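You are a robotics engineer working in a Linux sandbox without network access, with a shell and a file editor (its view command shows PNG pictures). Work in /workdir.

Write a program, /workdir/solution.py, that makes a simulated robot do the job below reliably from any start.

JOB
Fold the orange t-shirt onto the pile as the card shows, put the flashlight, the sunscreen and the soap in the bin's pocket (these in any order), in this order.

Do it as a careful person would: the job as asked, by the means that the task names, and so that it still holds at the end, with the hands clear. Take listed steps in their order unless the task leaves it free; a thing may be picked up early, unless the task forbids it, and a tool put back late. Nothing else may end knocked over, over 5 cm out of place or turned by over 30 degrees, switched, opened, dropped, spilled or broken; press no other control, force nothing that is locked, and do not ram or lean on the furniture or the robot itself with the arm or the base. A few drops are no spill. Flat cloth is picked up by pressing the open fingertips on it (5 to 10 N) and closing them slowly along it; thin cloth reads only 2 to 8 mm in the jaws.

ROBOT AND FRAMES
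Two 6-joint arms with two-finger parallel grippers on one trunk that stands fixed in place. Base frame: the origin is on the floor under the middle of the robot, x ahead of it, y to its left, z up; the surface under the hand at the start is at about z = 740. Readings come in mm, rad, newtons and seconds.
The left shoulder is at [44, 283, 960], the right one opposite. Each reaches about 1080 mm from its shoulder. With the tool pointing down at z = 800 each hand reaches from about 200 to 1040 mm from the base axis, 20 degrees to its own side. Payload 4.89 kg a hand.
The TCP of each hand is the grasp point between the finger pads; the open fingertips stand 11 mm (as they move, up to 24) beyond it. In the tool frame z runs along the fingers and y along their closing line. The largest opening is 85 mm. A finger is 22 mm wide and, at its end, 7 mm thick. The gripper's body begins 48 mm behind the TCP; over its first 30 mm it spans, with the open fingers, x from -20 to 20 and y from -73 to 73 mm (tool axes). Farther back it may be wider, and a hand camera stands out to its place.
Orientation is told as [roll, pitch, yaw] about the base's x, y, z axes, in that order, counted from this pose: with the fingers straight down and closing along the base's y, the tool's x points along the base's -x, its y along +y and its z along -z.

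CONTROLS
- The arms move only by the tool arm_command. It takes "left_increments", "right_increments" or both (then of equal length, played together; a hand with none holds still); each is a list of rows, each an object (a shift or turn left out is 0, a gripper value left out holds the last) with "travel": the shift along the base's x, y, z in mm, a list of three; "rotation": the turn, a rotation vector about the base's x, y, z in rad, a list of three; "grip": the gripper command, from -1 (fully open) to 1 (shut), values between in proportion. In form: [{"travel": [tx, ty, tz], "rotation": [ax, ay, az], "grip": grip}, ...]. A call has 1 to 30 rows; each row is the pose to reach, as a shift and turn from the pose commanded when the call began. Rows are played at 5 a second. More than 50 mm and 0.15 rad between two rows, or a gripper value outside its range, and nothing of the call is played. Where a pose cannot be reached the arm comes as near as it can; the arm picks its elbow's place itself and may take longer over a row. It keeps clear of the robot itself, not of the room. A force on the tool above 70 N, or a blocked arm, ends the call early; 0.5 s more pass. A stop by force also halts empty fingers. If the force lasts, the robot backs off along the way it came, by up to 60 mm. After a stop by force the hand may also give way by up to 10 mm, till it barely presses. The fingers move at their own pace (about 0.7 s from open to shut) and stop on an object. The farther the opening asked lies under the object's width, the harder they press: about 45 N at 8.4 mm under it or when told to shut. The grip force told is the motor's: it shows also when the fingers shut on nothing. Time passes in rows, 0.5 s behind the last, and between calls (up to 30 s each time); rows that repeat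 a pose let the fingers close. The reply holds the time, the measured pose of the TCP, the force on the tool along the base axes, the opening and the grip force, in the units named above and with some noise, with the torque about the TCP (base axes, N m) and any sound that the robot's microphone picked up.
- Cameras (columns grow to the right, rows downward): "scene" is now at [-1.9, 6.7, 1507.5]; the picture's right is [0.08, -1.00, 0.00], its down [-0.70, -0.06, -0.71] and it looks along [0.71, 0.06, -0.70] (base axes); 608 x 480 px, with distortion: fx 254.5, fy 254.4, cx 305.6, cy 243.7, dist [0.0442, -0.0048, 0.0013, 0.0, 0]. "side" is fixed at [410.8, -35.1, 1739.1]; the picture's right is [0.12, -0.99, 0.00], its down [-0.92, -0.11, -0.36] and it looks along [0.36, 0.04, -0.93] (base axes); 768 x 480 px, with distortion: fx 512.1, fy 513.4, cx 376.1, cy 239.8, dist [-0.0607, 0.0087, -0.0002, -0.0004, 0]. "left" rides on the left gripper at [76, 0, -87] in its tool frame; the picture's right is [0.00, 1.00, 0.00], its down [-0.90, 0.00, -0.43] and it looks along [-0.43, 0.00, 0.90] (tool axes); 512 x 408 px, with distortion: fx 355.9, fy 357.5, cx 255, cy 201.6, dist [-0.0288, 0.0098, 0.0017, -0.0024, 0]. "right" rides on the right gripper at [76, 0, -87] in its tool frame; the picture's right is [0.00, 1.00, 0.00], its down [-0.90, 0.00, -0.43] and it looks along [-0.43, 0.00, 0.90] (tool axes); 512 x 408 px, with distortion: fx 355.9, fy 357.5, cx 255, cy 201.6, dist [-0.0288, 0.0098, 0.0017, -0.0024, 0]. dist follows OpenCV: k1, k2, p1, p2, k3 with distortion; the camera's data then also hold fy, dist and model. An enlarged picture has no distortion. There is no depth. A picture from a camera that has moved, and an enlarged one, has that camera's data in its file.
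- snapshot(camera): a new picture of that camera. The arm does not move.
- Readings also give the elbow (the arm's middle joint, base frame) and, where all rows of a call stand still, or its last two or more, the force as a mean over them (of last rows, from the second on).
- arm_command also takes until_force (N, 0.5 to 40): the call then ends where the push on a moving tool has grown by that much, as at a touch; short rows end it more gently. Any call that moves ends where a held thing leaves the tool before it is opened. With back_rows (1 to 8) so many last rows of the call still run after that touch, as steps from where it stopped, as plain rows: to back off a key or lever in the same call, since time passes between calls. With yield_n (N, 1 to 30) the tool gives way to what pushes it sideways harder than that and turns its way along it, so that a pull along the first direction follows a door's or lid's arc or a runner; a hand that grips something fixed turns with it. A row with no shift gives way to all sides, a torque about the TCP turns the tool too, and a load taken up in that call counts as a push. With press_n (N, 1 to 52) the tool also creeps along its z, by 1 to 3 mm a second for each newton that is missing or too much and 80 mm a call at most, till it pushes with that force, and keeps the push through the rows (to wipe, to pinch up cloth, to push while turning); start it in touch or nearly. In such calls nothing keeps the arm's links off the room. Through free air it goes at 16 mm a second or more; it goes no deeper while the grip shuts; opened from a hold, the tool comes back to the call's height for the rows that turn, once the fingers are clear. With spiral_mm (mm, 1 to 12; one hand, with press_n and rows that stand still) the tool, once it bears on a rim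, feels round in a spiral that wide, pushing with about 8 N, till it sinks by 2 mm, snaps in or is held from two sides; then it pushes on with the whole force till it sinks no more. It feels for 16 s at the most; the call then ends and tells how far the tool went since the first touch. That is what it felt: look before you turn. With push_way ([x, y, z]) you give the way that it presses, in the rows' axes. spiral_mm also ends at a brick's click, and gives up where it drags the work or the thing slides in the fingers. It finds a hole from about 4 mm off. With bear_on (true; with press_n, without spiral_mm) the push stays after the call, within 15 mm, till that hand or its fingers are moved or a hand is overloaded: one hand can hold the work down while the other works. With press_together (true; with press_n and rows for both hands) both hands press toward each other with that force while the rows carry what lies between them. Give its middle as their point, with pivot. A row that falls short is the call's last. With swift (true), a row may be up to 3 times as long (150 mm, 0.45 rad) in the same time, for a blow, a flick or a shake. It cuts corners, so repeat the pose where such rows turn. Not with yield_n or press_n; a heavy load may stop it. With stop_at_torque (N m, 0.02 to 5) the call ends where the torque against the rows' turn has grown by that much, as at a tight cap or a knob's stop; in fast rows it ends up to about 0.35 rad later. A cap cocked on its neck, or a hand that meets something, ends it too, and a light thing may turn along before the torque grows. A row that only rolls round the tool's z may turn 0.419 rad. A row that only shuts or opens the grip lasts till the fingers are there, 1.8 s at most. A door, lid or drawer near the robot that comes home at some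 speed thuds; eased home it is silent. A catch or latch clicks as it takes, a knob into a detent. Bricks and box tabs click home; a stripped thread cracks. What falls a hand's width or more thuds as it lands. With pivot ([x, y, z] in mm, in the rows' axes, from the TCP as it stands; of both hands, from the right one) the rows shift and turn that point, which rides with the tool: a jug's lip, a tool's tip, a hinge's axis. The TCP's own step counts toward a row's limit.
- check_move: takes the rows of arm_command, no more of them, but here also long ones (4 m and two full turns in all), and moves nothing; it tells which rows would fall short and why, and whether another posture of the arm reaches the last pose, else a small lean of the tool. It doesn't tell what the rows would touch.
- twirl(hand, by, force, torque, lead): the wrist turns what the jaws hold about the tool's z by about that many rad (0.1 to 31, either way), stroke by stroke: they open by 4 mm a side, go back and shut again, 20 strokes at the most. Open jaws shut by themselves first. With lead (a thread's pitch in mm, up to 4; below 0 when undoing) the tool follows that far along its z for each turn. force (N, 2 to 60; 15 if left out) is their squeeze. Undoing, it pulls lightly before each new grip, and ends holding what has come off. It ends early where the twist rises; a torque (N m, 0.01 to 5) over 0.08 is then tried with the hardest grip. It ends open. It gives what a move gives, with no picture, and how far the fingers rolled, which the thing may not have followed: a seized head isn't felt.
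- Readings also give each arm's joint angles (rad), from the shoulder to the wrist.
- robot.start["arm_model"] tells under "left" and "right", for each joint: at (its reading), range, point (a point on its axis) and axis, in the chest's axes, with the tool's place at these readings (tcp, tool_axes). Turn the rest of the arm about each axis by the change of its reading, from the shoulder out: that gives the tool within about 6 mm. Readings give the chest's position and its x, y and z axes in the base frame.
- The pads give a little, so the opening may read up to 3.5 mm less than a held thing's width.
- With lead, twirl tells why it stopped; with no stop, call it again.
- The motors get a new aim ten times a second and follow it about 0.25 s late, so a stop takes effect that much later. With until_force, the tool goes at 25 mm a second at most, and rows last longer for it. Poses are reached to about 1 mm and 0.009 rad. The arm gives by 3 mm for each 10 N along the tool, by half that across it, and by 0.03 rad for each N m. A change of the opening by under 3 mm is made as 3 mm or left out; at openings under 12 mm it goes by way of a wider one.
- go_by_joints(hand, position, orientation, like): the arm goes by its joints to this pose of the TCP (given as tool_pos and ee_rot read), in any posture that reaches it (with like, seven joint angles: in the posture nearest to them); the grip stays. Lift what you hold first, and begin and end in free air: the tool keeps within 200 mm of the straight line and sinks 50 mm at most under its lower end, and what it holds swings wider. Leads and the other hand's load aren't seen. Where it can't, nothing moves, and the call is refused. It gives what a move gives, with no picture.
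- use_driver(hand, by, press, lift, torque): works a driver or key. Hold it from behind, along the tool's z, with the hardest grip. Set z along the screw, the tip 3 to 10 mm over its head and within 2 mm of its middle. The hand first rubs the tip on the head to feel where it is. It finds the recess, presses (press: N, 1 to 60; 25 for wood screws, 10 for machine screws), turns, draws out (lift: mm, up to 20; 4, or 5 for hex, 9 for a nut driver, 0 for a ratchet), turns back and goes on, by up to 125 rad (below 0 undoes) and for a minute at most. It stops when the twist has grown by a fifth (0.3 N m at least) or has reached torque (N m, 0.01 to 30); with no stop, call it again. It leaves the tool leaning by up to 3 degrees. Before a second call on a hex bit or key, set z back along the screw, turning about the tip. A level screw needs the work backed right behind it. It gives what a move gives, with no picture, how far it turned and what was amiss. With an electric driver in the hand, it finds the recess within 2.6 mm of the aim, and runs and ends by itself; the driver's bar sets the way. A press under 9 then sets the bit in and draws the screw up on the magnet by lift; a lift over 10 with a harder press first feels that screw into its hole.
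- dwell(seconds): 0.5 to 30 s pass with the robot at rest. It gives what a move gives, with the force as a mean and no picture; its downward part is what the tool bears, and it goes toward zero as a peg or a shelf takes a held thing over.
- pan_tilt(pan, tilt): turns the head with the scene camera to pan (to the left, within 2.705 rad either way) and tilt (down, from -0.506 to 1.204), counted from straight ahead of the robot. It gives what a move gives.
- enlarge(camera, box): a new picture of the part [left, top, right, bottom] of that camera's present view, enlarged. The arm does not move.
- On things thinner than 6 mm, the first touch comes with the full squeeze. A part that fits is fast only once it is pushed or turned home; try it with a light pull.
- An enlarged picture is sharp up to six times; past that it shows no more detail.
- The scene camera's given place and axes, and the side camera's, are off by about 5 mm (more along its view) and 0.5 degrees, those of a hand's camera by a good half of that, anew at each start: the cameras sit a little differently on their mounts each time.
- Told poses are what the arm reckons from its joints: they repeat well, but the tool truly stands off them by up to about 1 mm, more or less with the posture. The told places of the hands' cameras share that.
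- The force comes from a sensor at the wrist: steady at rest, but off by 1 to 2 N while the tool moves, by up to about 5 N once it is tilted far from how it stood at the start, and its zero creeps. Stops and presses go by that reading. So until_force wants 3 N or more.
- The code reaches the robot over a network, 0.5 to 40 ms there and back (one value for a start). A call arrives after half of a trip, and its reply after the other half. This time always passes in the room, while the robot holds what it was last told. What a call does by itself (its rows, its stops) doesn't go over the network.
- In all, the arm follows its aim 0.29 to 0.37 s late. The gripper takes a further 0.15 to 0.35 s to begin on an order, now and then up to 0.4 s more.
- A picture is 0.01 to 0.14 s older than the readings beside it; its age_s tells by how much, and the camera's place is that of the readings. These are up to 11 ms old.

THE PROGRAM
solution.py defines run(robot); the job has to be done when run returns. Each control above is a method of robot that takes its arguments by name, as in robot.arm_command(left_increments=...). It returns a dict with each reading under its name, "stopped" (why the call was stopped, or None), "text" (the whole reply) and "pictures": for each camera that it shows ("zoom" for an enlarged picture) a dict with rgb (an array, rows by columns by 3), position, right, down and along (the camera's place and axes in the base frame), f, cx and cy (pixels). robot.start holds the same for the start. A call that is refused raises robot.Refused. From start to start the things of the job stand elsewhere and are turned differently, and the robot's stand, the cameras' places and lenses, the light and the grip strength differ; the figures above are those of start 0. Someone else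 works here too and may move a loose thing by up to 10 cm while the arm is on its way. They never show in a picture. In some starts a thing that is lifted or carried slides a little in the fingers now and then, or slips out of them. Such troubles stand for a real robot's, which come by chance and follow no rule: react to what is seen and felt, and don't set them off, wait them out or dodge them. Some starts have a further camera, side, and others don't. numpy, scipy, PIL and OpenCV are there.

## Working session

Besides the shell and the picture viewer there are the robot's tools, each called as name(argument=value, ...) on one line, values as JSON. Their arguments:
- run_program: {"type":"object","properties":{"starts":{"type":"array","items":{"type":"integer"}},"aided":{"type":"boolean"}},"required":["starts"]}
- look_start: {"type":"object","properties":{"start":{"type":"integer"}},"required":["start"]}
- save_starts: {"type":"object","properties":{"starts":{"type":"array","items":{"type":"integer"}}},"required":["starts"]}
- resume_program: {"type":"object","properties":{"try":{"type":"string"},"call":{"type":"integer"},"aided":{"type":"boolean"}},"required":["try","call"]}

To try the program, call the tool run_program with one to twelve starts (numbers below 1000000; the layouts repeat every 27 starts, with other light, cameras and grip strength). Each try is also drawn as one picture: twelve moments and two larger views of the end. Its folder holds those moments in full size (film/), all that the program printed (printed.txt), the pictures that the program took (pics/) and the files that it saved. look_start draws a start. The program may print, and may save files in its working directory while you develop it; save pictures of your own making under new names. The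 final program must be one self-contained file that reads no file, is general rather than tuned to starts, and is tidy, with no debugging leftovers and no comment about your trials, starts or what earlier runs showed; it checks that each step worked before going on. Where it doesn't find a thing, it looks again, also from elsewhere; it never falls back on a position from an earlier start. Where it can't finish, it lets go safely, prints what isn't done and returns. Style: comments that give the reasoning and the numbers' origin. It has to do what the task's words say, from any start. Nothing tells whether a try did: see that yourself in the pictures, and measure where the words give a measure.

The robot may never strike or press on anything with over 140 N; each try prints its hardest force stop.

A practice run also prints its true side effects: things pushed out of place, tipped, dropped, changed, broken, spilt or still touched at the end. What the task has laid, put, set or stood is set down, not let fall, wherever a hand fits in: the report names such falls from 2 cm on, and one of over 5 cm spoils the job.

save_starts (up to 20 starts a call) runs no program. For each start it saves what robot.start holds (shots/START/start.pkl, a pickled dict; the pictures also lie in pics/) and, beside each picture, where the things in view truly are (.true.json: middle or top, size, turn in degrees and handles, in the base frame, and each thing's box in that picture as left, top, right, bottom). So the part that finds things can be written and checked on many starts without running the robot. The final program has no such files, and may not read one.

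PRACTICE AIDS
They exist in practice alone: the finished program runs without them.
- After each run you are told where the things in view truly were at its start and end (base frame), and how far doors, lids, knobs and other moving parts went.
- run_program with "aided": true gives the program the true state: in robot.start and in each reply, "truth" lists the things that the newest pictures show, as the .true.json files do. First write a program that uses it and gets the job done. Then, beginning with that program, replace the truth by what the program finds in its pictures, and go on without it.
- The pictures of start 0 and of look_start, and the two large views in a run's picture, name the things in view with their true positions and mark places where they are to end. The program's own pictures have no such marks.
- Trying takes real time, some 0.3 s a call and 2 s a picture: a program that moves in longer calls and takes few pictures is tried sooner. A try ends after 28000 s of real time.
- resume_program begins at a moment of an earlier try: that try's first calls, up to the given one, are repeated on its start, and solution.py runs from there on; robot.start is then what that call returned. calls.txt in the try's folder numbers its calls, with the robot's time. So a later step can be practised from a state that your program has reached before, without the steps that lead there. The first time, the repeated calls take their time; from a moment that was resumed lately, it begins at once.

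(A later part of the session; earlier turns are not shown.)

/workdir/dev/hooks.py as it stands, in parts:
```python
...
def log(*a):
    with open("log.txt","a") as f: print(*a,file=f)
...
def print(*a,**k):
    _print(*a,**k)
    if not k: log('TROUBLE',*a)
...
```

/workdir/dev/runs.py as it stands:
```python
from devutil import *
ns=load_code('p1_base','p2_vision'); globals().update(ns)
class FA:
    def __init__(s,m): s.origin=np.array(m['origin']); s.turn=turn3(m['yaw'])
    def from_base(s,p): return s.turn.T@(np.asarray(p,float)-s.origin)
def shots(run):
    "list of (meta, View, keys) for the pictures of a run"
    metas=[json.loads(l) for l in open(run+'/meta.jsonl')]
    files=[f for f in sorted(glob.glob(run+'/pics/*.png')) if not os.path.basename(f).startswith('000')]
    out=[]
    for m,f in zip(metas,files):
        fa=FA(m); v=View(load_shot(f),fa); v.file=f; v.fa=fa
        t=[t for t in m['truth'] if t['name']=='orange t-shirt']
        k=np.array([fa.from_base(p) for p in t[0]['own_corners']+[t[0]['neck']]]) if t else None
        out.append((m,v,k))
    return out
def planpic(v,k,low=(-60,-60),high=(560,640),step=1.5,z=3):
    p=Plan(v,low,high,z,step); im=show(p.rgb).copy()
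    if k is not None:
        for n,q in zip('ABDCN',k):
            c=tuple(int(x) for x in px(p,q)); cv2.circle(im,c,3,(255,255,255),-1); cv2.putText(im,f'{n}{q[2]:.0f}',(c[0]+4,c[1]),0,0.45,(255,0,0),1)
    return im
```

```bash
cd /workdir/dev; cat ev3.py; python3 ev3.py 025 "[14,21,19,20,25,4,8,9,23,7,17,22]" 3 2>&1 | cut -c1-220
```

```text
"per attempt: spread, strip, packet, overhanging packet, on the pile, heights"
import sys
from ev import *
def attempts(S):
    A=[]
    for x in S:
        w=x[0]['who']
        if w[1:3]==['look','spread'] and (not A or any('spread'!=y[0]['who'][2] and 'lay_out'!=y[0]['who'][2] for y in A[-1])): A.append([])
        if A: A[-1].append(x)
    return A
def pilepic(v,pile,z=60.,H=250):
    u,w=np.meshgrid(np.linspace(150,-150,H),np.linspace(125,-125,H*5//6),indexing='ij')
    p=v.project(np.dstack([pile.place(np.stack([u,w],-1)),np.full(u.shape,z)])).astype(np.float32)
    pic=cv2.remap(v.rgb[:,:,::-1],p[...,0],p[...,1],cv2.INTER_LINEAR); return frame(pic)
def frame(pic):
    h,w=pic.shape[:2]; s=h/300; cv2.rectangle(pic,(int(w/2-94.5*s),int(h/2-114.5*s)),(int(w/2+94.5*s),int(h/2+114.5*s)),(255,255,255),1); return pic
def ev3(run,starts,cols=2):
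    ims=[];lab=[]
    for s in starts:
        S=shots(f'/workdir/runs/{run}_start{s}')
        for A in attempts(S):
            def pick(f,i=-1):
                X=[x for x in A if f(x[0]['who'])]; return X[i] if X else None
            row=[]
            for x,z in ((pick(lambda w:w[2]=='find_body'),5),(pick(lambda w:w[1:3]==['look','fold_in_half']),10)):
                if x is None: row.append(np.zeros((250,125 if z==5 else 208,3),np.uint8)); continue
                c=Box.around(Cloth(x[1],z).outline).middle; h=vec(250,125) if z==5 else vec(150,125)
                row.append(cv2.resize(planpic(x[1],x[2] if z>5 else None,c-h,c+h,2.0 if z==5 else 1.2,z),(125 if z==5 else 208,250)))
            if not row[0].any(): continue
            x=pick(lambda w:'is_neat' in w,0); pic=hm=np.zeros((250,208,3),np.uint8)
            if x:
                m,v,k=x; pile=pile_of(S[:[q[0]['n'] for q in S].index(m['n'])+1]); pic=pilepic(v,pile)
                o=[t for t in m['truth'] if 'orange' in t['name']][0]; c=Cloth(v,58); b=Box.around(c.outline,pile.yaw)
                X=[y for y in A if 'is_neat' in y[0]['who']]; hh=''
                if len(X)>1:
                    h,ok,u,w=heights([y[1] for y in X],pile); inside=ok&(abs(u)<105)&(abs(w)<85); hh=np.percentile(h[inside]-46,(10,50,90,99))
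                    im=cv2.applyColorMap(np.clip((h-46)*5,0,255).astype(np.uint8),cv2.COLORMAP_JET)*ok[...,None]
                    hm=frame(cv2.resize(np.pad(im.astype(np.uint8),((5,5),(0,0),(0,0))),(208,250)))
                print(s,'corn',sorted(pile.local([v.fa.from_base(p) for p in o['corners']]).round().astype(int).tolist()),'neck',pile.local(k[4]),'top',o['top_z']-786,'seen',pile.local(b.middle),round(np.degrees(b.yaw-pile.yaw),1),b.size,'print',pile.local(c.print.mean(0)) if c.print_shows else None,'h',hh)
            ims.append(np.hstack(row+[pic,hm])); lab.append(str(s))
    mont(ims,cols,'/workdir/view/a.png',lab,1.0)
if __name__=='__main__': ev3(sys.argv[1],*[eval(a) for a in sys.argv[2:]])
14 corn [[-108, 94], [-106, -88], [94, -75], [104, 84]] neck [79. -3.] top 40.0 seen [-4.  5.] -2.0 [214. 206.] print [-45.  18.] h [18. 28. 36. 40.]
21 corn [[-96, 91], [-93, -94], [106, 99], [110, -85]] neck [99.  6.] top 38.0 seen [ 2. -2.] 1.7 [212. 191.] print [-28.   5.] h [11. 22. 29. 30.]
19 corn [[-109, 74], [-93, -91], [106, 94], [113, -82]] neck [ 93. -15.] top 43.0 seen [-6. -6.] 2.9 [216. 180.] print [-39. -20.] h [ 4. 16. 30. 34.]
20 corn [[-113, 80], [-100, -84], [108, 90], [111, -81]] neck [74.  8.] top 41.0 seen [-5.  3.] 2.1 [217. 184.] print [-48.   6.] h [ 6. 17. 24. 29.]
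25 corn [[-100, 89], [-98, -83], [110, -71], [114, 85]] neck [ 86. -10.] top 40.0 seen [-0.  1.] 0.1 [220. 183.] print [-41.  -1.] h [10. 23. 30. 48.]
4 corn [[-107, 75], [-101, -89], [88, 98], [107, -80]] neck [ 93. -11.] top 44.0 seen [-5.  2.] 1.8 [209. 186.] print [-34.  -4.] h [14. 22. 35. 41.]
8 corn [[-113, 80], [-94, -94], [104, 87], [108, -83]] neck [87. -6.] top 35.0 seen [-3. -4.] 2.9 [211. 193.] print [-31.  -9.] h [16. 22. 29. 34.]
9 corn [[-106, -85], [-101, 78], [104, -94], [107, 77]] neck [89. -9.] top 41.0 seen [-3. -1.] -2.4 [212. 186.] print [-34.  -4.] h [14. 24. 34. 38.]
23 corn [[-115, 83], [-98, -80], [97, 113], [113, -64]] neck [75. 13.] top 40.0 seen [4. 8.] 7.0 [220. 180.] print [-42.  -1.] h [12. 23. 38. 41.]
7 corn [[-105, -66], [-102, 97], [101, -79], [101, 99]] neck [87. -2.] top 40.0 seen [-8.  6.] -1.7 [207. 181.] print [-33.   7.] h [ 5. 17. 29. 36.]
7 corn [[-109, 83], [-94, -93], [103, 99], [113, -80]] neck [98. -9.] top 44.0 seen [-0. -4.] 3.7 [219. 183.] print [-35.  -6.] h [ 8. 16. 23. 29.]
17 corn [[-106, -91], [-100, 104], [111, -62], [115, 109]] neck [81. 15.] top 35.0 seen [3. 8.] -1.9 [218. 207.] print [-37.  30.] h [ 8. 23. 30. 34.]
22 corn [[-109, 80], [-102, -97], [95, 92], [110, -88]] neck [91. -5.] top 35.0 seen [ 1. -3.] 3.1 [221. 183.] print [-24.   1.] h [10. 24. 29. 32.]
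```

View /workdir/view/a.png

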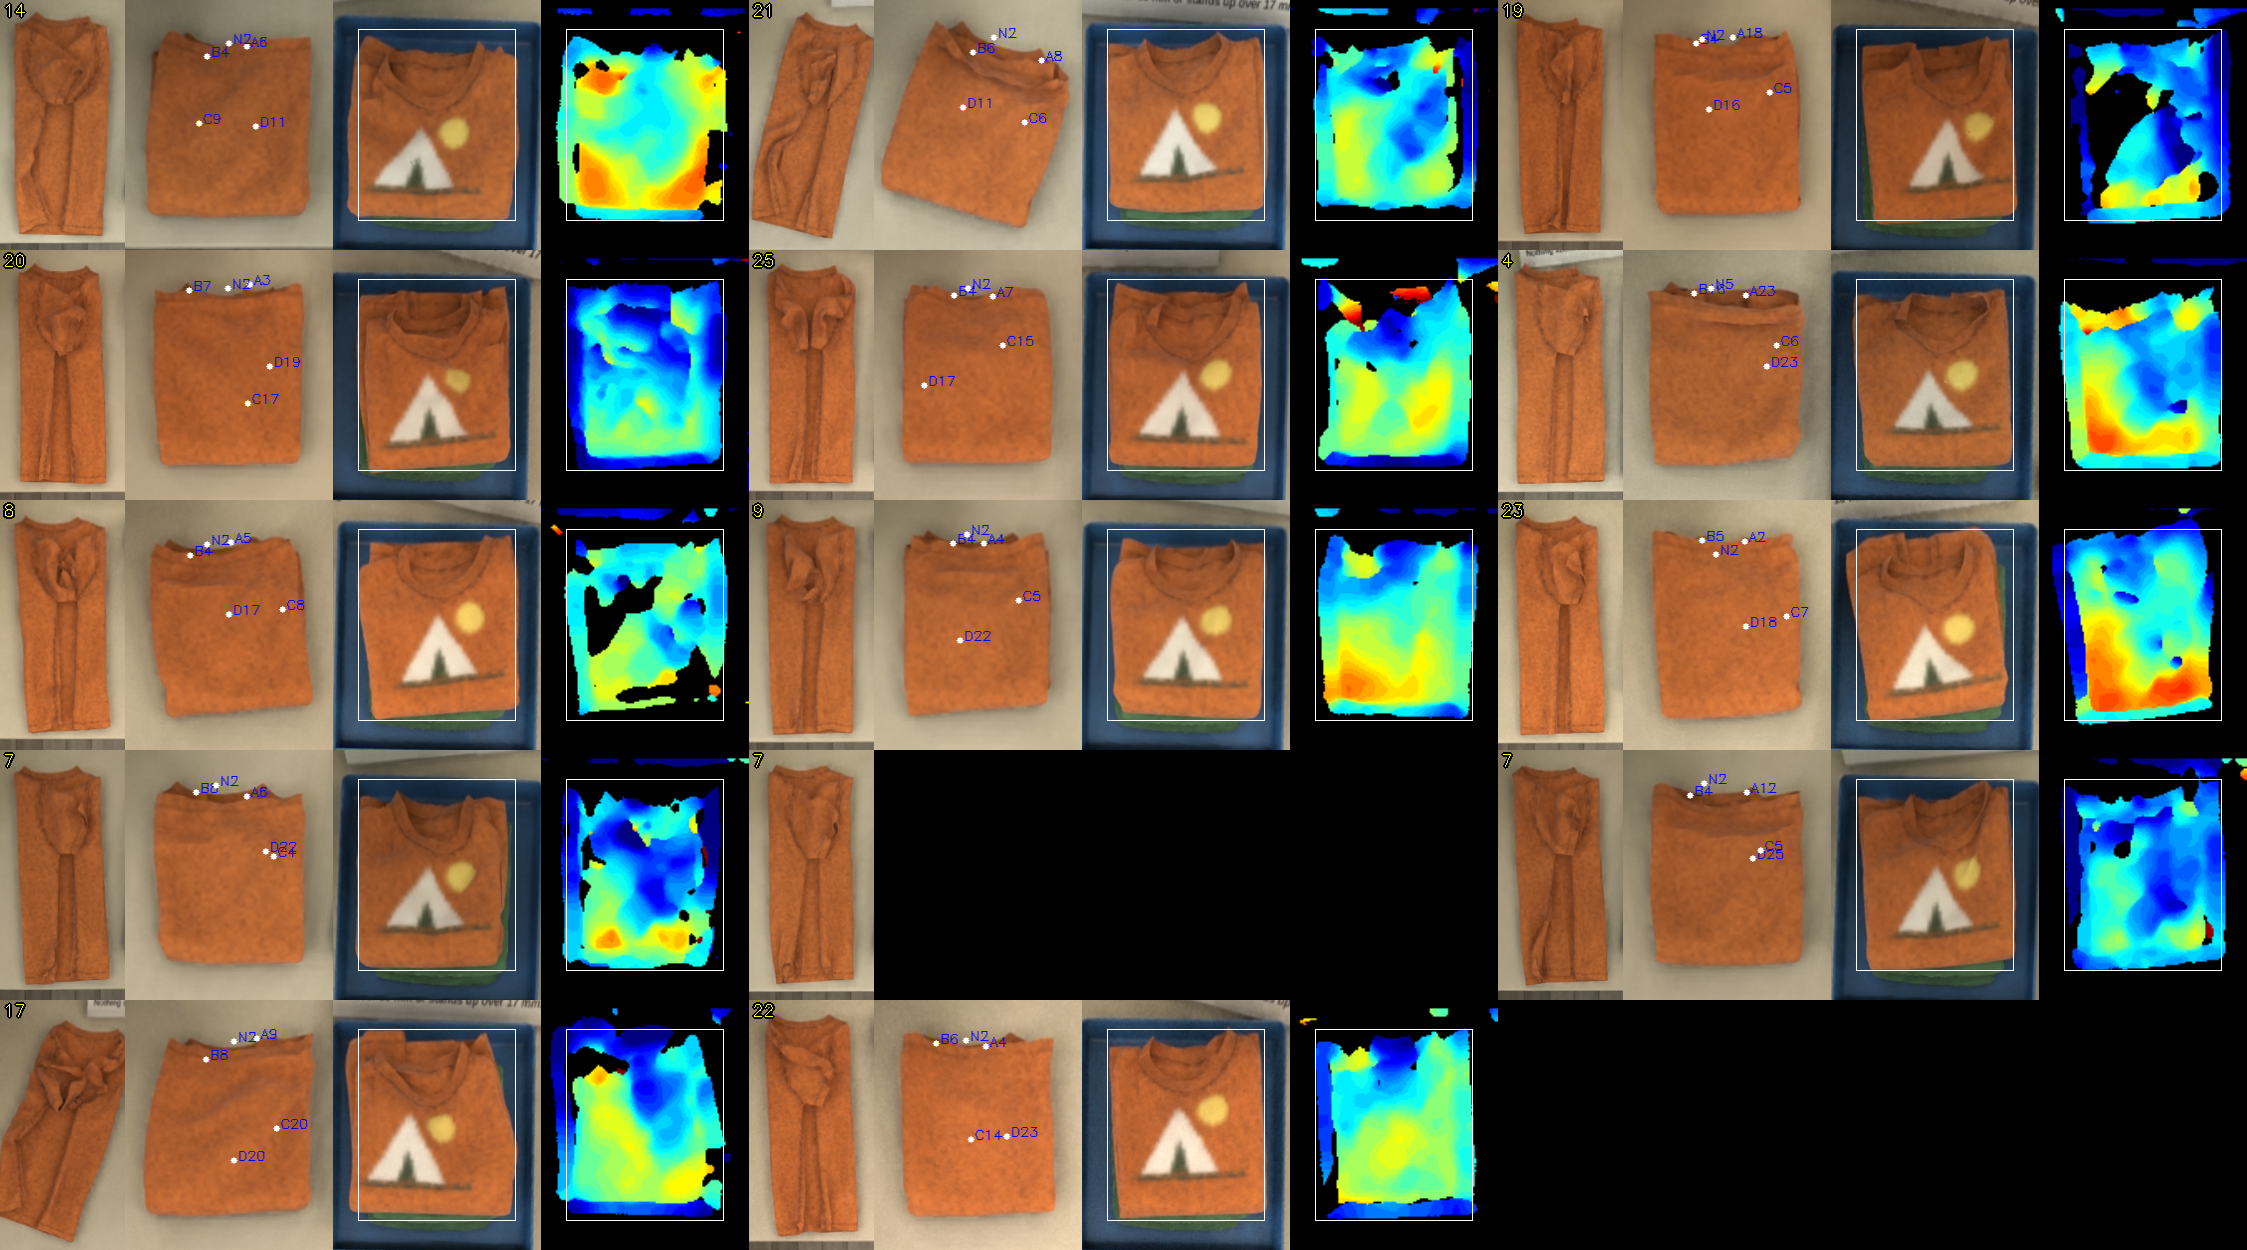

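```bash
cd /workdir/dev; python3 - <<'E'
from ev import *
import re
for run,starts in (('025',[14,21,19,20,25,4,8,9,23,7,17,22]),('022',[40,41,42,43,45,46,48,49,51,52,53])):
  for s in starts:
    S=shots(f'/workdir/runs/{run}_start{s}')
    X=[x for x in S if 'is_neat' in x[0]['who'] or 'misfit' in x[0]['who']]
    if not X: continue
    m=X[-1][0]; o=[t for t in m['truth'] if 'orange' in t['name']][0]
    if s==14: print(o); print([t for mm,_,_ in S for t in mm['truth'] if 'green' in t['name']][:2])
    L=open(f'/workdir/runs/{run}_start{s}/log.txt').read().split('\n')
    pk=[L[i+1].split('] ')[-1] if 'box' in L[i+1] else L[i+2].split(' ',5)[-1] for i,l in enumerate(L) if 'snap picture<look<fold_in_half' in l]
    print(run,s,o.get('size'),o['lies_open'],pk[-1][-16:],[l.split()[1] for l in L if 'hanging' in l and l.startswith('  h')],[l.split()[1] for l in L if l.startswith('  setb')][-3:])
E
grep -n "short" old/v22/p4_shirt.py | head -5; grep -n "^P *=" -A2 old/v22/p4_shirt.py
```

```text
{'name': 'orange t-shirt', 'centre': [850.0, 100.0, 800.0], 'corners': [[946.0, 0.0, 790.0], [986.0, 155.0, 799.0], [780.0, 205.0, 799.0], [747.0, 26.0, 795.0]], 'top_z': 826.0, 'own_corners': [[950.0, 93.0, 808.0], [936.0, 47.0, 800.0], [852.0, 118.0, 791.0], [841.0, 71.0, 795.0]], 'lies_open': 0.28, 'neck': [945.0, 74.0, 802.0]}
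[{'name': 'folded green t-shirt', 'centre': [868.0, 92.0, 775.0], 'size': [189.0, 229.0, 21.0], 'yaw': -101.0, 'tilt': 0, 'foot_top_z': [765.0, 786.0]}, {'name': 'folded green t-shirt', 'centre': [868.0, 92.0, 775.0], 'size': [189.0, 229.0, 21.0], 'yaw': -101.0, 'tilt': 0, 'foot_top_z': [765.0, 786.0]}]
025 14 None 0.28 14 [220.  197.2] ['2.8'] ['-4.0', '6.0', '11.0']
025 21 None 0.27 22 [216.9 192.3] ['-4.5'] ['-22.0', '4.0', '15.0']
025 19 None 0.26 13 [215.3 176.3] ['-2.0'] ['-35.0', '11.0']
025 20 None 0.27 0.0 [216. 180.] ['2.5'] ['-15.0', '4.0', '13.0']
025 25 None 0.27 14 [212.6 181.3] ['-1.2'] ['-18.0', '3.0', '14.0']
025 4 None 0.27 -0.0 [218. 184.] ['-7.8'] ['-18.0', '4.0', '12.0']
025 8 None 0.28 82 [210.3 186.8] ['-6.8'] ['-25.0', '1.0', '15.0']
025 9 None 0.26 -0.0 [216. 176.] ['4.8'] ['-20.0', '6.0', '14.0']
025 23 None 0.27 18 [223.5 177.3] ['-3.0'] ['-10.0', '4.0', '11.0']
025 7 None 0.27 0.0 [216. 182.] ['7.0', '-2.5'] ['13.0', '-31.0', '11.0']
025 17 None 0.29 0.0 [216. 204.] ['-4.5'] ['-18.0', '3.0', '13.0']
025 22 None 0.27 11 [218.6 184.6] ['4.2'] ['-34.0', '10.0']
022 40 None 0.28 -0.0 [214. 194.] ['-5.5'] ['-13.0', '2.0', '11.0']
022 42 None 0.27 19 [219.3 182.5] ['-10.5'] ['-13.0', '-2.0', '8.0']
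022 43 None 0.28 -0.0 [224. 190.] ['-5.2'] ['-25.0', '-12.0', '5.0']
022 45 None 0.26 -0.0 [228. 186.] ['3.0'] ['-25.0', '-16.0', '5.0']
022 49 None 0.26 53 [220.6 188.9] ['-9.5'] ['-20.0', '2.0', '7.0']
022 51 None 0.26 41 [215.  188.1] ['2.5'] ['-31.0', '4.0', '11.0']
022 52 None 0.28 -0.0 [226. 196.] ['-12.8'] ['-25.0', '-27.0', '1.0']
022 53 None 0.28 -0.0 [224. 190.] ['-11.0'] ['-12.0', '0.0', '5.0']
9:P = dict(pitch=0.3, dip=0.35, splay=0.75, sweep1=42.0, z1=30.0, sweep2=45.0, z2=42.0, gain=1.0, over=42.0, over2=58.0, short=39.0, back=55.0, under=-60.0, shift=12.0, lane=122.0)
314:        # The hem is to end 12 mm short of the collar's points; it slides on as it is let go.
315:        short = P["short"] + depth
316:        reach = length - short - depth
332:        goal = top - short * heading(way)
9:P = dict(pitch=0.3, dip=0.35, splay=0.75, sweep1=42.0, z1=30.0, sweep2=45.0, z2=42.0, gain=1.0, over=42.0, over2=58.0, short=39.0, back=55.0, under=-60.0, shift=12.0, lane=122.0)
10-
11-
```

```bash
cd /workdir/dev; cat pl.py; python3 pl.py 025 "[14,17,21,7]" "spread,find_body" "(-40,-120)" "(520,560)" 7 2.2 2>&1 | tail -3; for s in 14 17 21; do echo == $s; grep "touch<slide\|slide<\|carry<turn_in\|  body" ../runs/025_start$s/log.txt | grep -v "travel\|touch" | cut -c1-190 | head -16; done
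```

```text
"plan views of the pictures of runs: pl.py RUN [starts] names lo hi cols"
import sys
from runs import *
def pl(run,starts,name,lo=0,hi=999,cols=6,step=2.6,pad=True):
    ims=[];lab=[]
    for s in starts:
        S=[x for x in shots(f'/workdir/runs/{run}_start{s}') if any(n in x[0]['who'] for n in name.split(',')) and lo<=x[0]['n']<=hi and x[0]['cam']!='zoom']
        for m,v,k in S:
            ims.append(planpic(v,k,step=step,low=(-100,-80),high=(540,600))); lab.append(f"{s}:{m['n']} {m['who'][2][:10]}")
        while pad and len(ims)%cols: ims.append(np.zeros_like(ims[0])); lab.append('')
    mont(ims,cols,'/workdir/view/a.png',lab,1.0)
if __name__=='__main__': pl(sys.argv[1],eval(sys.argv[2]),sys.argv[3],*[eval(a) for a in sys.argv[4:]])
    S=[x for x in shots(f'/workdir/runs/{run}_start{s}') if any(n in x[0]['who'] for n in name.split(',')) and lo<=x[0]['n']<=hi and x[0]['cam']!='zoom']
                                                                                                               ^^^^^^^^^^^^^^^^^
TypeError: '<=' not supported between instances of 'tuple' and 'int'
== 14
  body [-149.   223.4] -0.09 fit15 0.81 fit30 1.00 print False area 100708.0
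[32] arm_ slide<<genexpr><lay_out real=746 t=71.9 L[450. 265.  30.] y0.1 l0.30 F[ 0.  -0.7 -0.4] w85.1
  body [ 30.4 241.6] 0.02 fit15 1.00 fit30 1.00 print False area 144044.0
[39] arm_ carry<turn_in<fold_side real=829 t=85.4 L[341. 267.  11.] y0.0 l0.15 F[ 0.  -0.3  0.4] w2.4 R[ 55. 206.  15.] y0.1 l0.83 F[-0.3  0.6  4.3] w2.9
  body [ 29.  245.3] 0.02 fit15 1.00 fit30 1.00 print False area 109068.0
[45] arm_ slide<fold_sides<fold_shirt real=892 t=97.0 L[ 95. 147.  26.] y0.2 l0.00 F[-1.   0.2 -0.4] w85.1
  body [ 29.9 176.1] 0.21 fit15 1.00 fit30 1.00 print False area 109368.0
[51] arm_ slide<fold_sides<fold_shirt real=977 t=108.5 L[352. 102.  30.] y-0.2 l0.11 F[ 0.3  0.6 -1.1] w85.1 R[66. 62. 38.] y0.2 l0.60 F[-0.6 -0.2  0.6] w85.1
  body [ 23.1 124.2] 0.01 fit15 1.00 fit30 1.00 print False area 111820.0
[57] arm_ carry<turn_in<fold_side real=1054 t=118.3 L[ 50. 177.  10.] y0.0 l0.00 F[0.3 0.7 0.8] w3.3
[62] arm_ carry<turn_in<fold_side real=1149 t=129.5 L[344.  86.  11.] y0.0 l0.00 F[-0.6  0.4  0. ] w2.0
  body [ 18.3 130.3] -0.0 fit15 1.00 fit30 1.00 print False area 78556.0
[68] arm_ slide<<genexpr><<genexpr> real=1203 t=140.1 L[108. 131.  28.] y-0.0 l0.01 F[-0.2 -0.4 -0.1] w85.1
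[86] arm_ slide<<genexpr><<genexpr> real=1509 t=176.8 L[171. 165.  -4.] y2.5 l0.01 F[ 0.3 -0.3  4.5] w85.1
[87] arm_ slide<<genexpr><<genexpr> real=1577 t=180.6 L[ 52. 145.  35.] y3.0 l0.00 F[-0.4 -0.1 -0.3] w85.1
== 17
  body [-107.   211.7] 0.0 fit15 1.00 fit30 1.00 print False area 110744.0
[32] arm_ slide<<genexpr><lay_out real=725 t=76.8 L[449. 287.  29.] y0.1 l0.30 F[ 0.1  0.4 -0.6] w85.3
  body [ 45.8 237.2] 0.12 fit15 1.00 fit30 1.00 print False area 140052.0
[39] arm_ carry<turn_in<fold_side real=849 t=94.3 L[339. 278.  11.] y0.1 l0.26 F[-0.4  0.   1.2] w3.2 R[ 75. 198.  13.] y0.1 l0.79 F[-1.  -0.9  4.5] w3.2
  body [ 44.3 234.6] 0.14 fit15 1.00 fit30 1.00 print False area 103044.0
[46] arm_ slide<fold_sides<fold_shirt real=974 t=109.3 L[351. 102.  28.] y0.0 l0.00 F[ 0.   0.  -0.3] w85.3 R[66. 62. 31.] y-2.0 l0.50 F[ 0.1  0.3 -0.7] w85.3
  body [ 55.6 224. ] -0.31 fit15 0.78 fit30 0.96 print False area 99236.0
[52] arm_ carry<turn_in<fold_side real=1074 t=123.5 L[ 98. 266.  10.] y-0.3 l0.00 F[-0.  -0.1  0.7] w2.7
[57] arm_ carry<turn_in<fold_side real=1155 t=134.6 L[343. 117.  11.] y-0.3 l0.05 F[-0.1  0.6  1.7] w2.4
  body [ 52.4 234.2] -0.3 fit15 0.76 fit30 1.00 print False area 76028.0
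[63] arm_ slide<<genexpr><<genexpr> real=1235 t=146.1 L[104. 130.  27.] y-0.0 l0.01 F[-0.3  0.1 -0.3] w85.3
[81] arm_ slide<<genexpr><<genexpr> real=1547 t=184.3 L[170. 164.  -5.] y0.0 l0.00 F[ 0.6 -0.1  3.7] w86.1
[82] arm_ slide<<genexpr><<genexpr> real=1603 t=188.1 L[ 49. 144.  33.] y0.5 l0.01 F[-0.3 -0.3  0. ] w85.3
== 21
  body [-128.2  215.9] -0.1 fit15 1.00 fit30 1.00 print False area 99208.0
[32] arm_ slide<<genexpr><lay_out real=747 t=65.7 L[450. 282.  30.] y0.1 l0.30 F[0.7 0.3 0.7] w85.1
  body [ 42.4 226.1] 0.14 fit15 1.00 fit30 1.00 print False area 132256.0
[39] arm_ carry<turn_in<fold_side real=843 t=79.5 L[356. 228.  11.] y0.1 l0.25 F[1.3 0.2 2.5] w3.1 R[ 72. 187.  12.] y0.2 l0.65 F[ 1.8 -0.1  1.5] w2.8
  body [ 39.  225.9] 0.12 fit15 0.98 fit30 1.00 print False area 105632.0
[46] arm_ slide<fold_sides<fold_shirt real=948 t=95.3 L[352. 102.  31.] y0.0 l0.10 F[ 0.2 -0.2  0.5] w85.1 R[66. 62. 32.] y0.6 l0.50 F[ 0.7  0.2 -0.6] w84.8
  body [ 51.  195.7] -0.2 fit15 0.93 fit30 1.00 print False area 108992.0
[52] arm_ carry<turn_in<fold_side real=1069 t=106.3 L[ 88. 235.  11.] y-0.2 l0.01 F[0.6 0.8 1.9] w3.6
[57] arm_ carry<turn_in<fold_side real=1162 t=117.4 L[346. 124.  11.] y-0.2 l0.00 F[0.1 0.2 1.6] w2.0
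  body [ 43.  196.2] -0.21 fit15 0.88 fit30 1.00 print False area 72808.0
[63] arm_ slide<<genexpr><<genexpr> real=1230 t=127.9 L[103. 130.  29.] y0.0 l0.01 F[ 0.4  0.4 -0.1] w85.1
[68] arm_ slide<<genexpr><<genexpr> real=1284 t=135.8 L[102. 130.  29.] y0.0 l0.01 F[ 0.2  0.1 -0.1] w85.1
[86] arm_ slide<<genexpr><<genexpr> real=1595 t=171.7 L[170. 166.  -1.] y2.5 l0.00 F[ 1.2 -0.1  4.3] w85.1
[87] arm_ slide<<genexpr><<genexpr> real=1660 t=175.6 L[ 50. 146.  37.] y3.0 l0.00 F[0.2 0.3 0.1] w85.1
[92] arm_ slide<<genexpr><<genexpr> real=1743 t=184.3 L[ 50. 129.  36.] y-0.0 l0.00 F[ 0.2 -0.   0.3] w85.1
```

View /workdir/view/a.png

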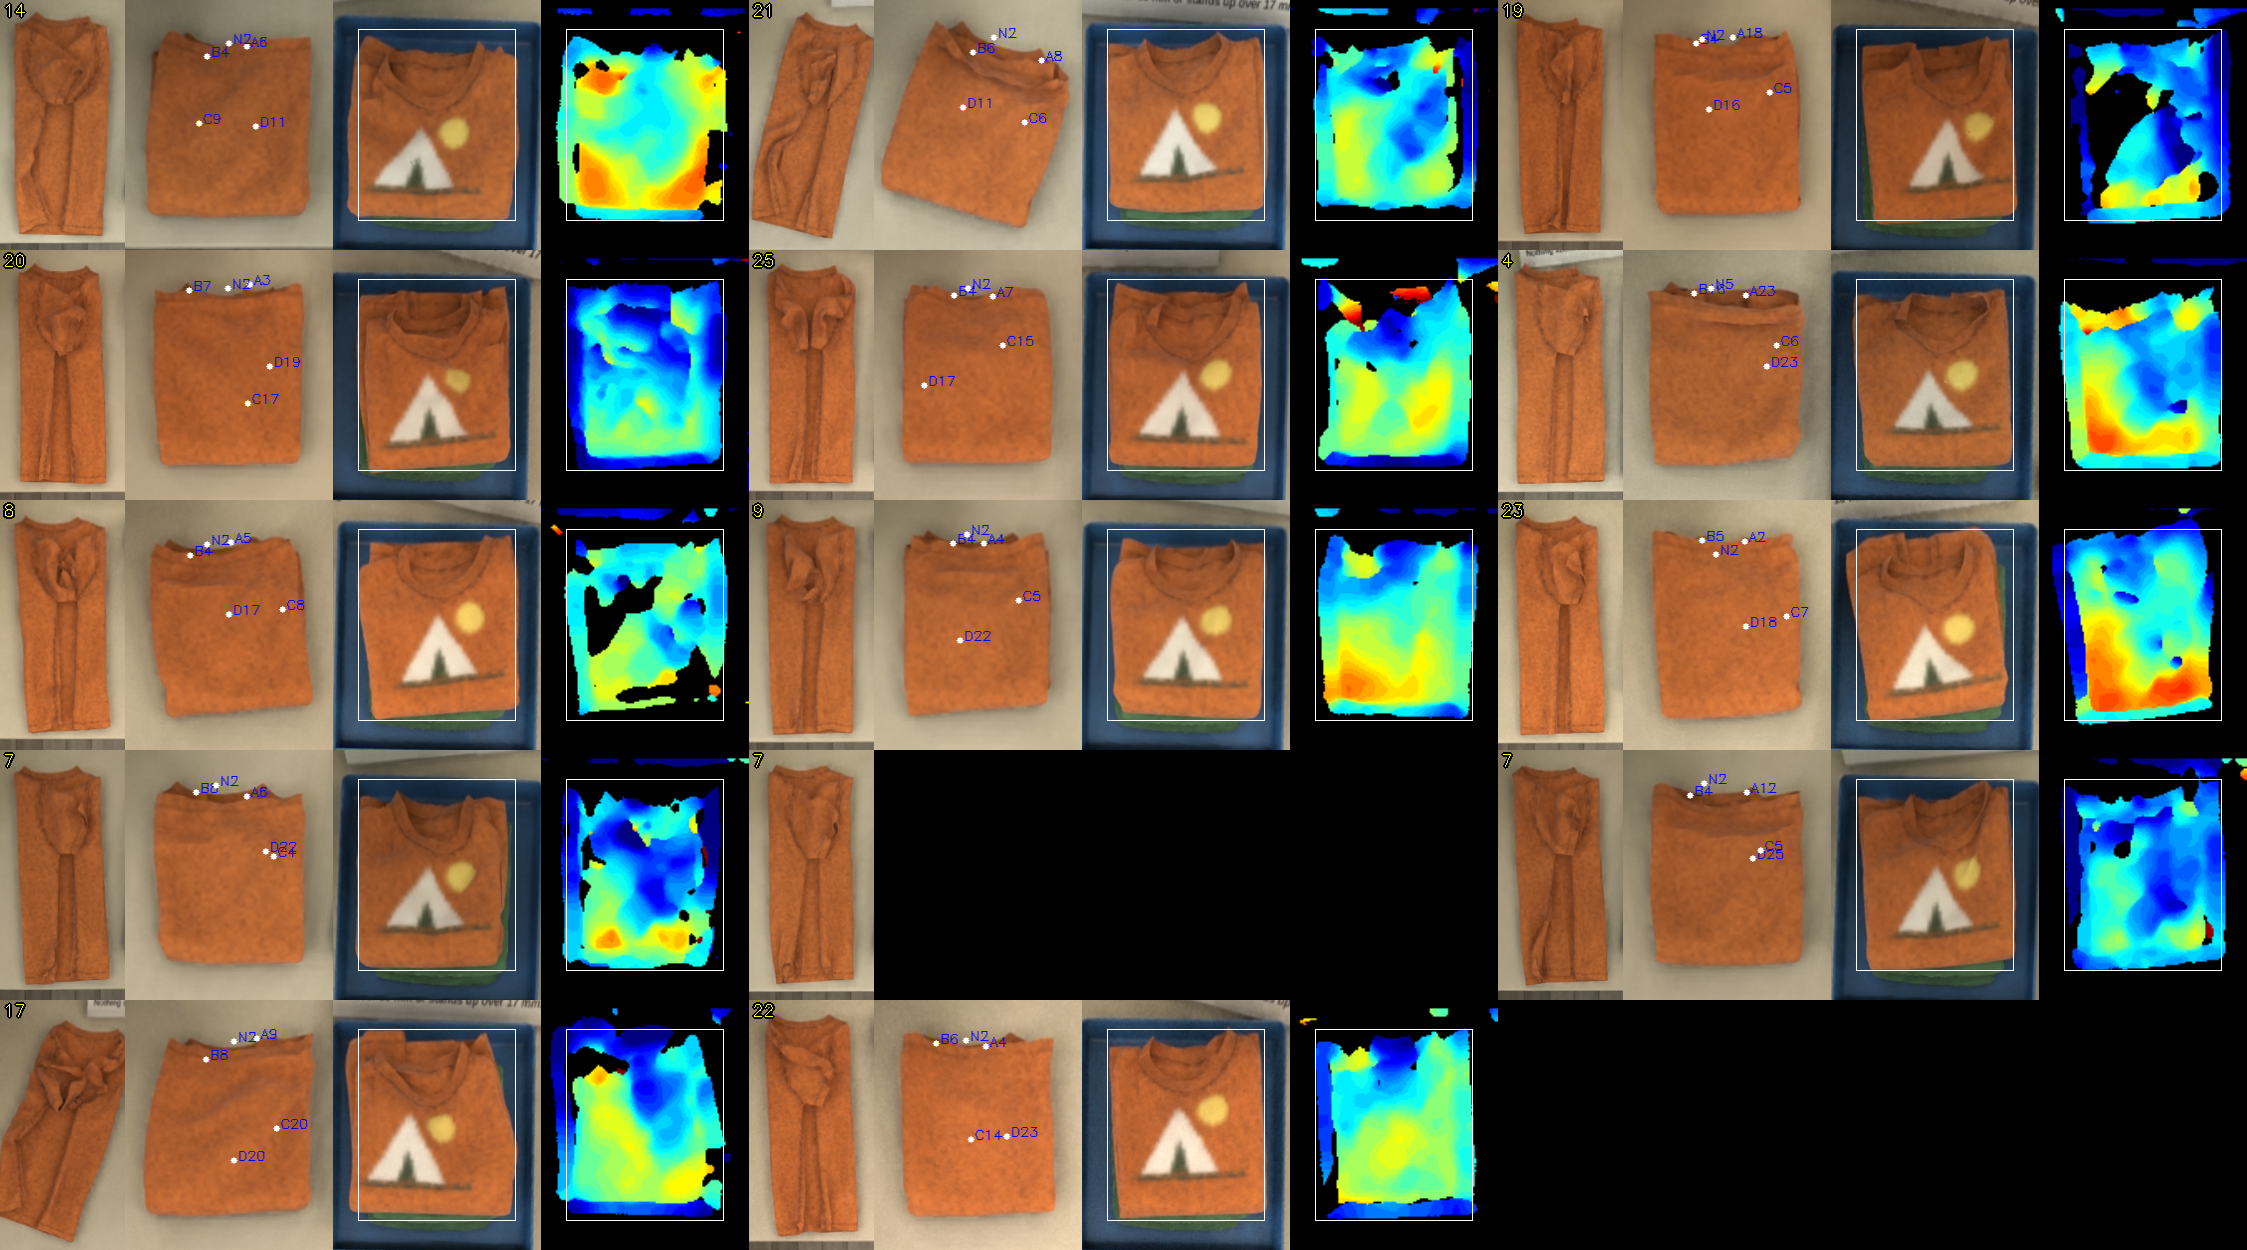

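```bash
cd /workdir/dev; for s in 14 17 21 7 22 8; do echo == $s; grep "<slide<fold_sides\|slide<fold_sides\|travel<travel<slide" ../runs/025_start$s/log.txt | grep " R\[" | cut -c1-210 | head -5; done; python3 pl.py 025 "[14,17,21,7]" "spread,find_body" 0 75 7 2.2 2>&1 | tail -3
```

```text
== 14
[48] arm_ travel<travel<slide real=901 t=102.0 L[357. 224.  10.] y0.0 l0.09 F[-0.1 -0.4 -0.1] w85.1 R[ 84. 126.  18.] y0.4 l0.60 F[-0.7  0.1  1.3] w85.1
[49] arm_ touch<slide<fold_sides real=916 t=103.7 R[ 85. 126.   1.] y0.4 l0.60 F[-0.4 -0.5  3.1] w85.1 STOP touch
[51] arm_ slide<fold_sides<fold_shirt real=977 t=108.5 L[352. 102.  30.] y-0.2 l0.11 F[ 0.3  0.6 -1.1] w85.1 R[66. 62. 38.] y0.2 l0.60 F[-0.6 -0.2  0.6] w85.1
== 17
[43] arm_ travel<travel<slide real=883 t=102.6 L[374. 262.   9.] y0.1 l0.01 F[-0.  -0.3  0.4] w85.3 R[ 96. 182.  16.] y-1.9 l0.50 F[-0.5  1.5 -0.3] w85.3
[44] arm_ touch<slide<fold_sides real=904 t=104.5 R[ 97. 182.  -6.] y-1.9 l0.50 F[-1.  -0.6  1.1] w85.3 STOP touch
[46] arm_ slide<fold_sides<fold_shirt real=974 t=109.3 L[351. 102.  28.] y0.0 l0.00 F[ 0.   0.  -0.3] w85.3 R[66. 62. 31.] y-2.0 l0.50 F[ 0.1  0.3 -0.7] w85.3
== 21
[43] arm_ travel<travel<slide real=878 t=88.8 L[368. 245.  10.] y0.1 l0.10 F[0.7 0.2 0.4] w85.1 R[ 90. 171.  16.] y0.7 l0.50 F[0.7 0.2 0.1] w84.8
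[44] arm_ touch<slide<fold_sides real=893 t=90.6 R[ 90. 171.  -6.] y0.7 l0.50 F[ 0.7 -0.9  0.8] w85.1 STOP touch
[46] arm_ slide<fold_sides<fold_shirt real=948 t=95.3 L[352. 102.  31.] y0.0 l0.10 F[ 0.2 -0.2  0.5] w85.1 R[66. 62. 32.] y0.6 l0.50 F[ 0.7  0.2 -0.6] w84.8
== 7
[43] arm_ travel<travel<slide real=777 t=90.1 L[371. 234.  11.] y0.1 l0.20 F[-0.4  0.8  1.3] w85.3 R[ 92. 165.  15.] y0.4 l0.50 F[-0.2 -0.2  0. ] w85.3
[44] arm_ touch<slide<fold_sides real=792 t=91.9 R[ 92. 164.  -2.] y0.4 l0.50 F[-0.6 -0.1  2.2] w85.3 STOP touch
[46] arm_ slide<fold_sides<fold_shirt real=836 t=96.7 L[352. 102.  31.] y0.0 l0.20 F[-0.6  1.   0.3] w85.3 R[65. 62. 35.] y0.3 l0.50 F[-0.3  0.2 -0.5] w85.3
[175] arm_ travel<travel<slide real=3035 t=367.3 L[367. 227.  10.] y0.1 l0.20 F[-0.6  1.4  0.3] w85.3 R[ 85. 167.  16.] y0.4 l0.50 F[-0.3  0.2  0.3] w85.0
[176] arm_ touch<slide<fold_sides real=3045 t=369.2 R[ 85. 167.  -5.] y0.4 l0.50 F[-0.3 -0.1  1.9] w85.3 STOP touch
== 22
[43] arm_ travel<travel<slide real=883 t=101.5 L[370. 240.   9.] y0.1 l0.10 F[-0.6  0.   0.5] w85.2 R[ 89. 174.  16.] y0.6 l0.50 F[-0.9  0.3  1.9] w85.2
[44] arm_ touch<slide<fold_sides real=900 t=103.3 R[ 90. 175.  -1.] y0.6 l0.50 F[-1.1 -0.2  3.6] w85.2 STOP touch
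[46] arm_ slide<fold_sides<fold_shirt real=970 t=108.0 L[352. 102.  29.] y0.0 l0.10 F[-0.3 -0.3 -0.5] w85.2 R[65. 61. 36.] y0.5 l0.50 F[-0.6  0.3  1.4] w85.2
== 8
[43] arm_ travel<travel<slide real=857 t=88.6 L[378. 238.   9.] y0.1 l0.10 F[ 0.2  0.2 -0.2] w85.2 R[100. 161.  14.] y0.4 l0.40 F[ 0.2 -1.9  0.8] w85.2
[44] arm_ touch<slide<fold_sides real=873 t=90.4 R[100. 162.  -5.] y0.4 l0.40 F[-0.1 -1.8  2.5] w85.2 STOP touch
[46] arm_ slide<fold_sides<fold_shirt real=918 t=95.0 L[352. 103.  31.] y-0.0 l0.10 F[-0.1  0.6  0.4] w85.2 R[66. 62. 32.] y0.3 l0.40 F[-0.4 -1.8  0.1] w85.2
```

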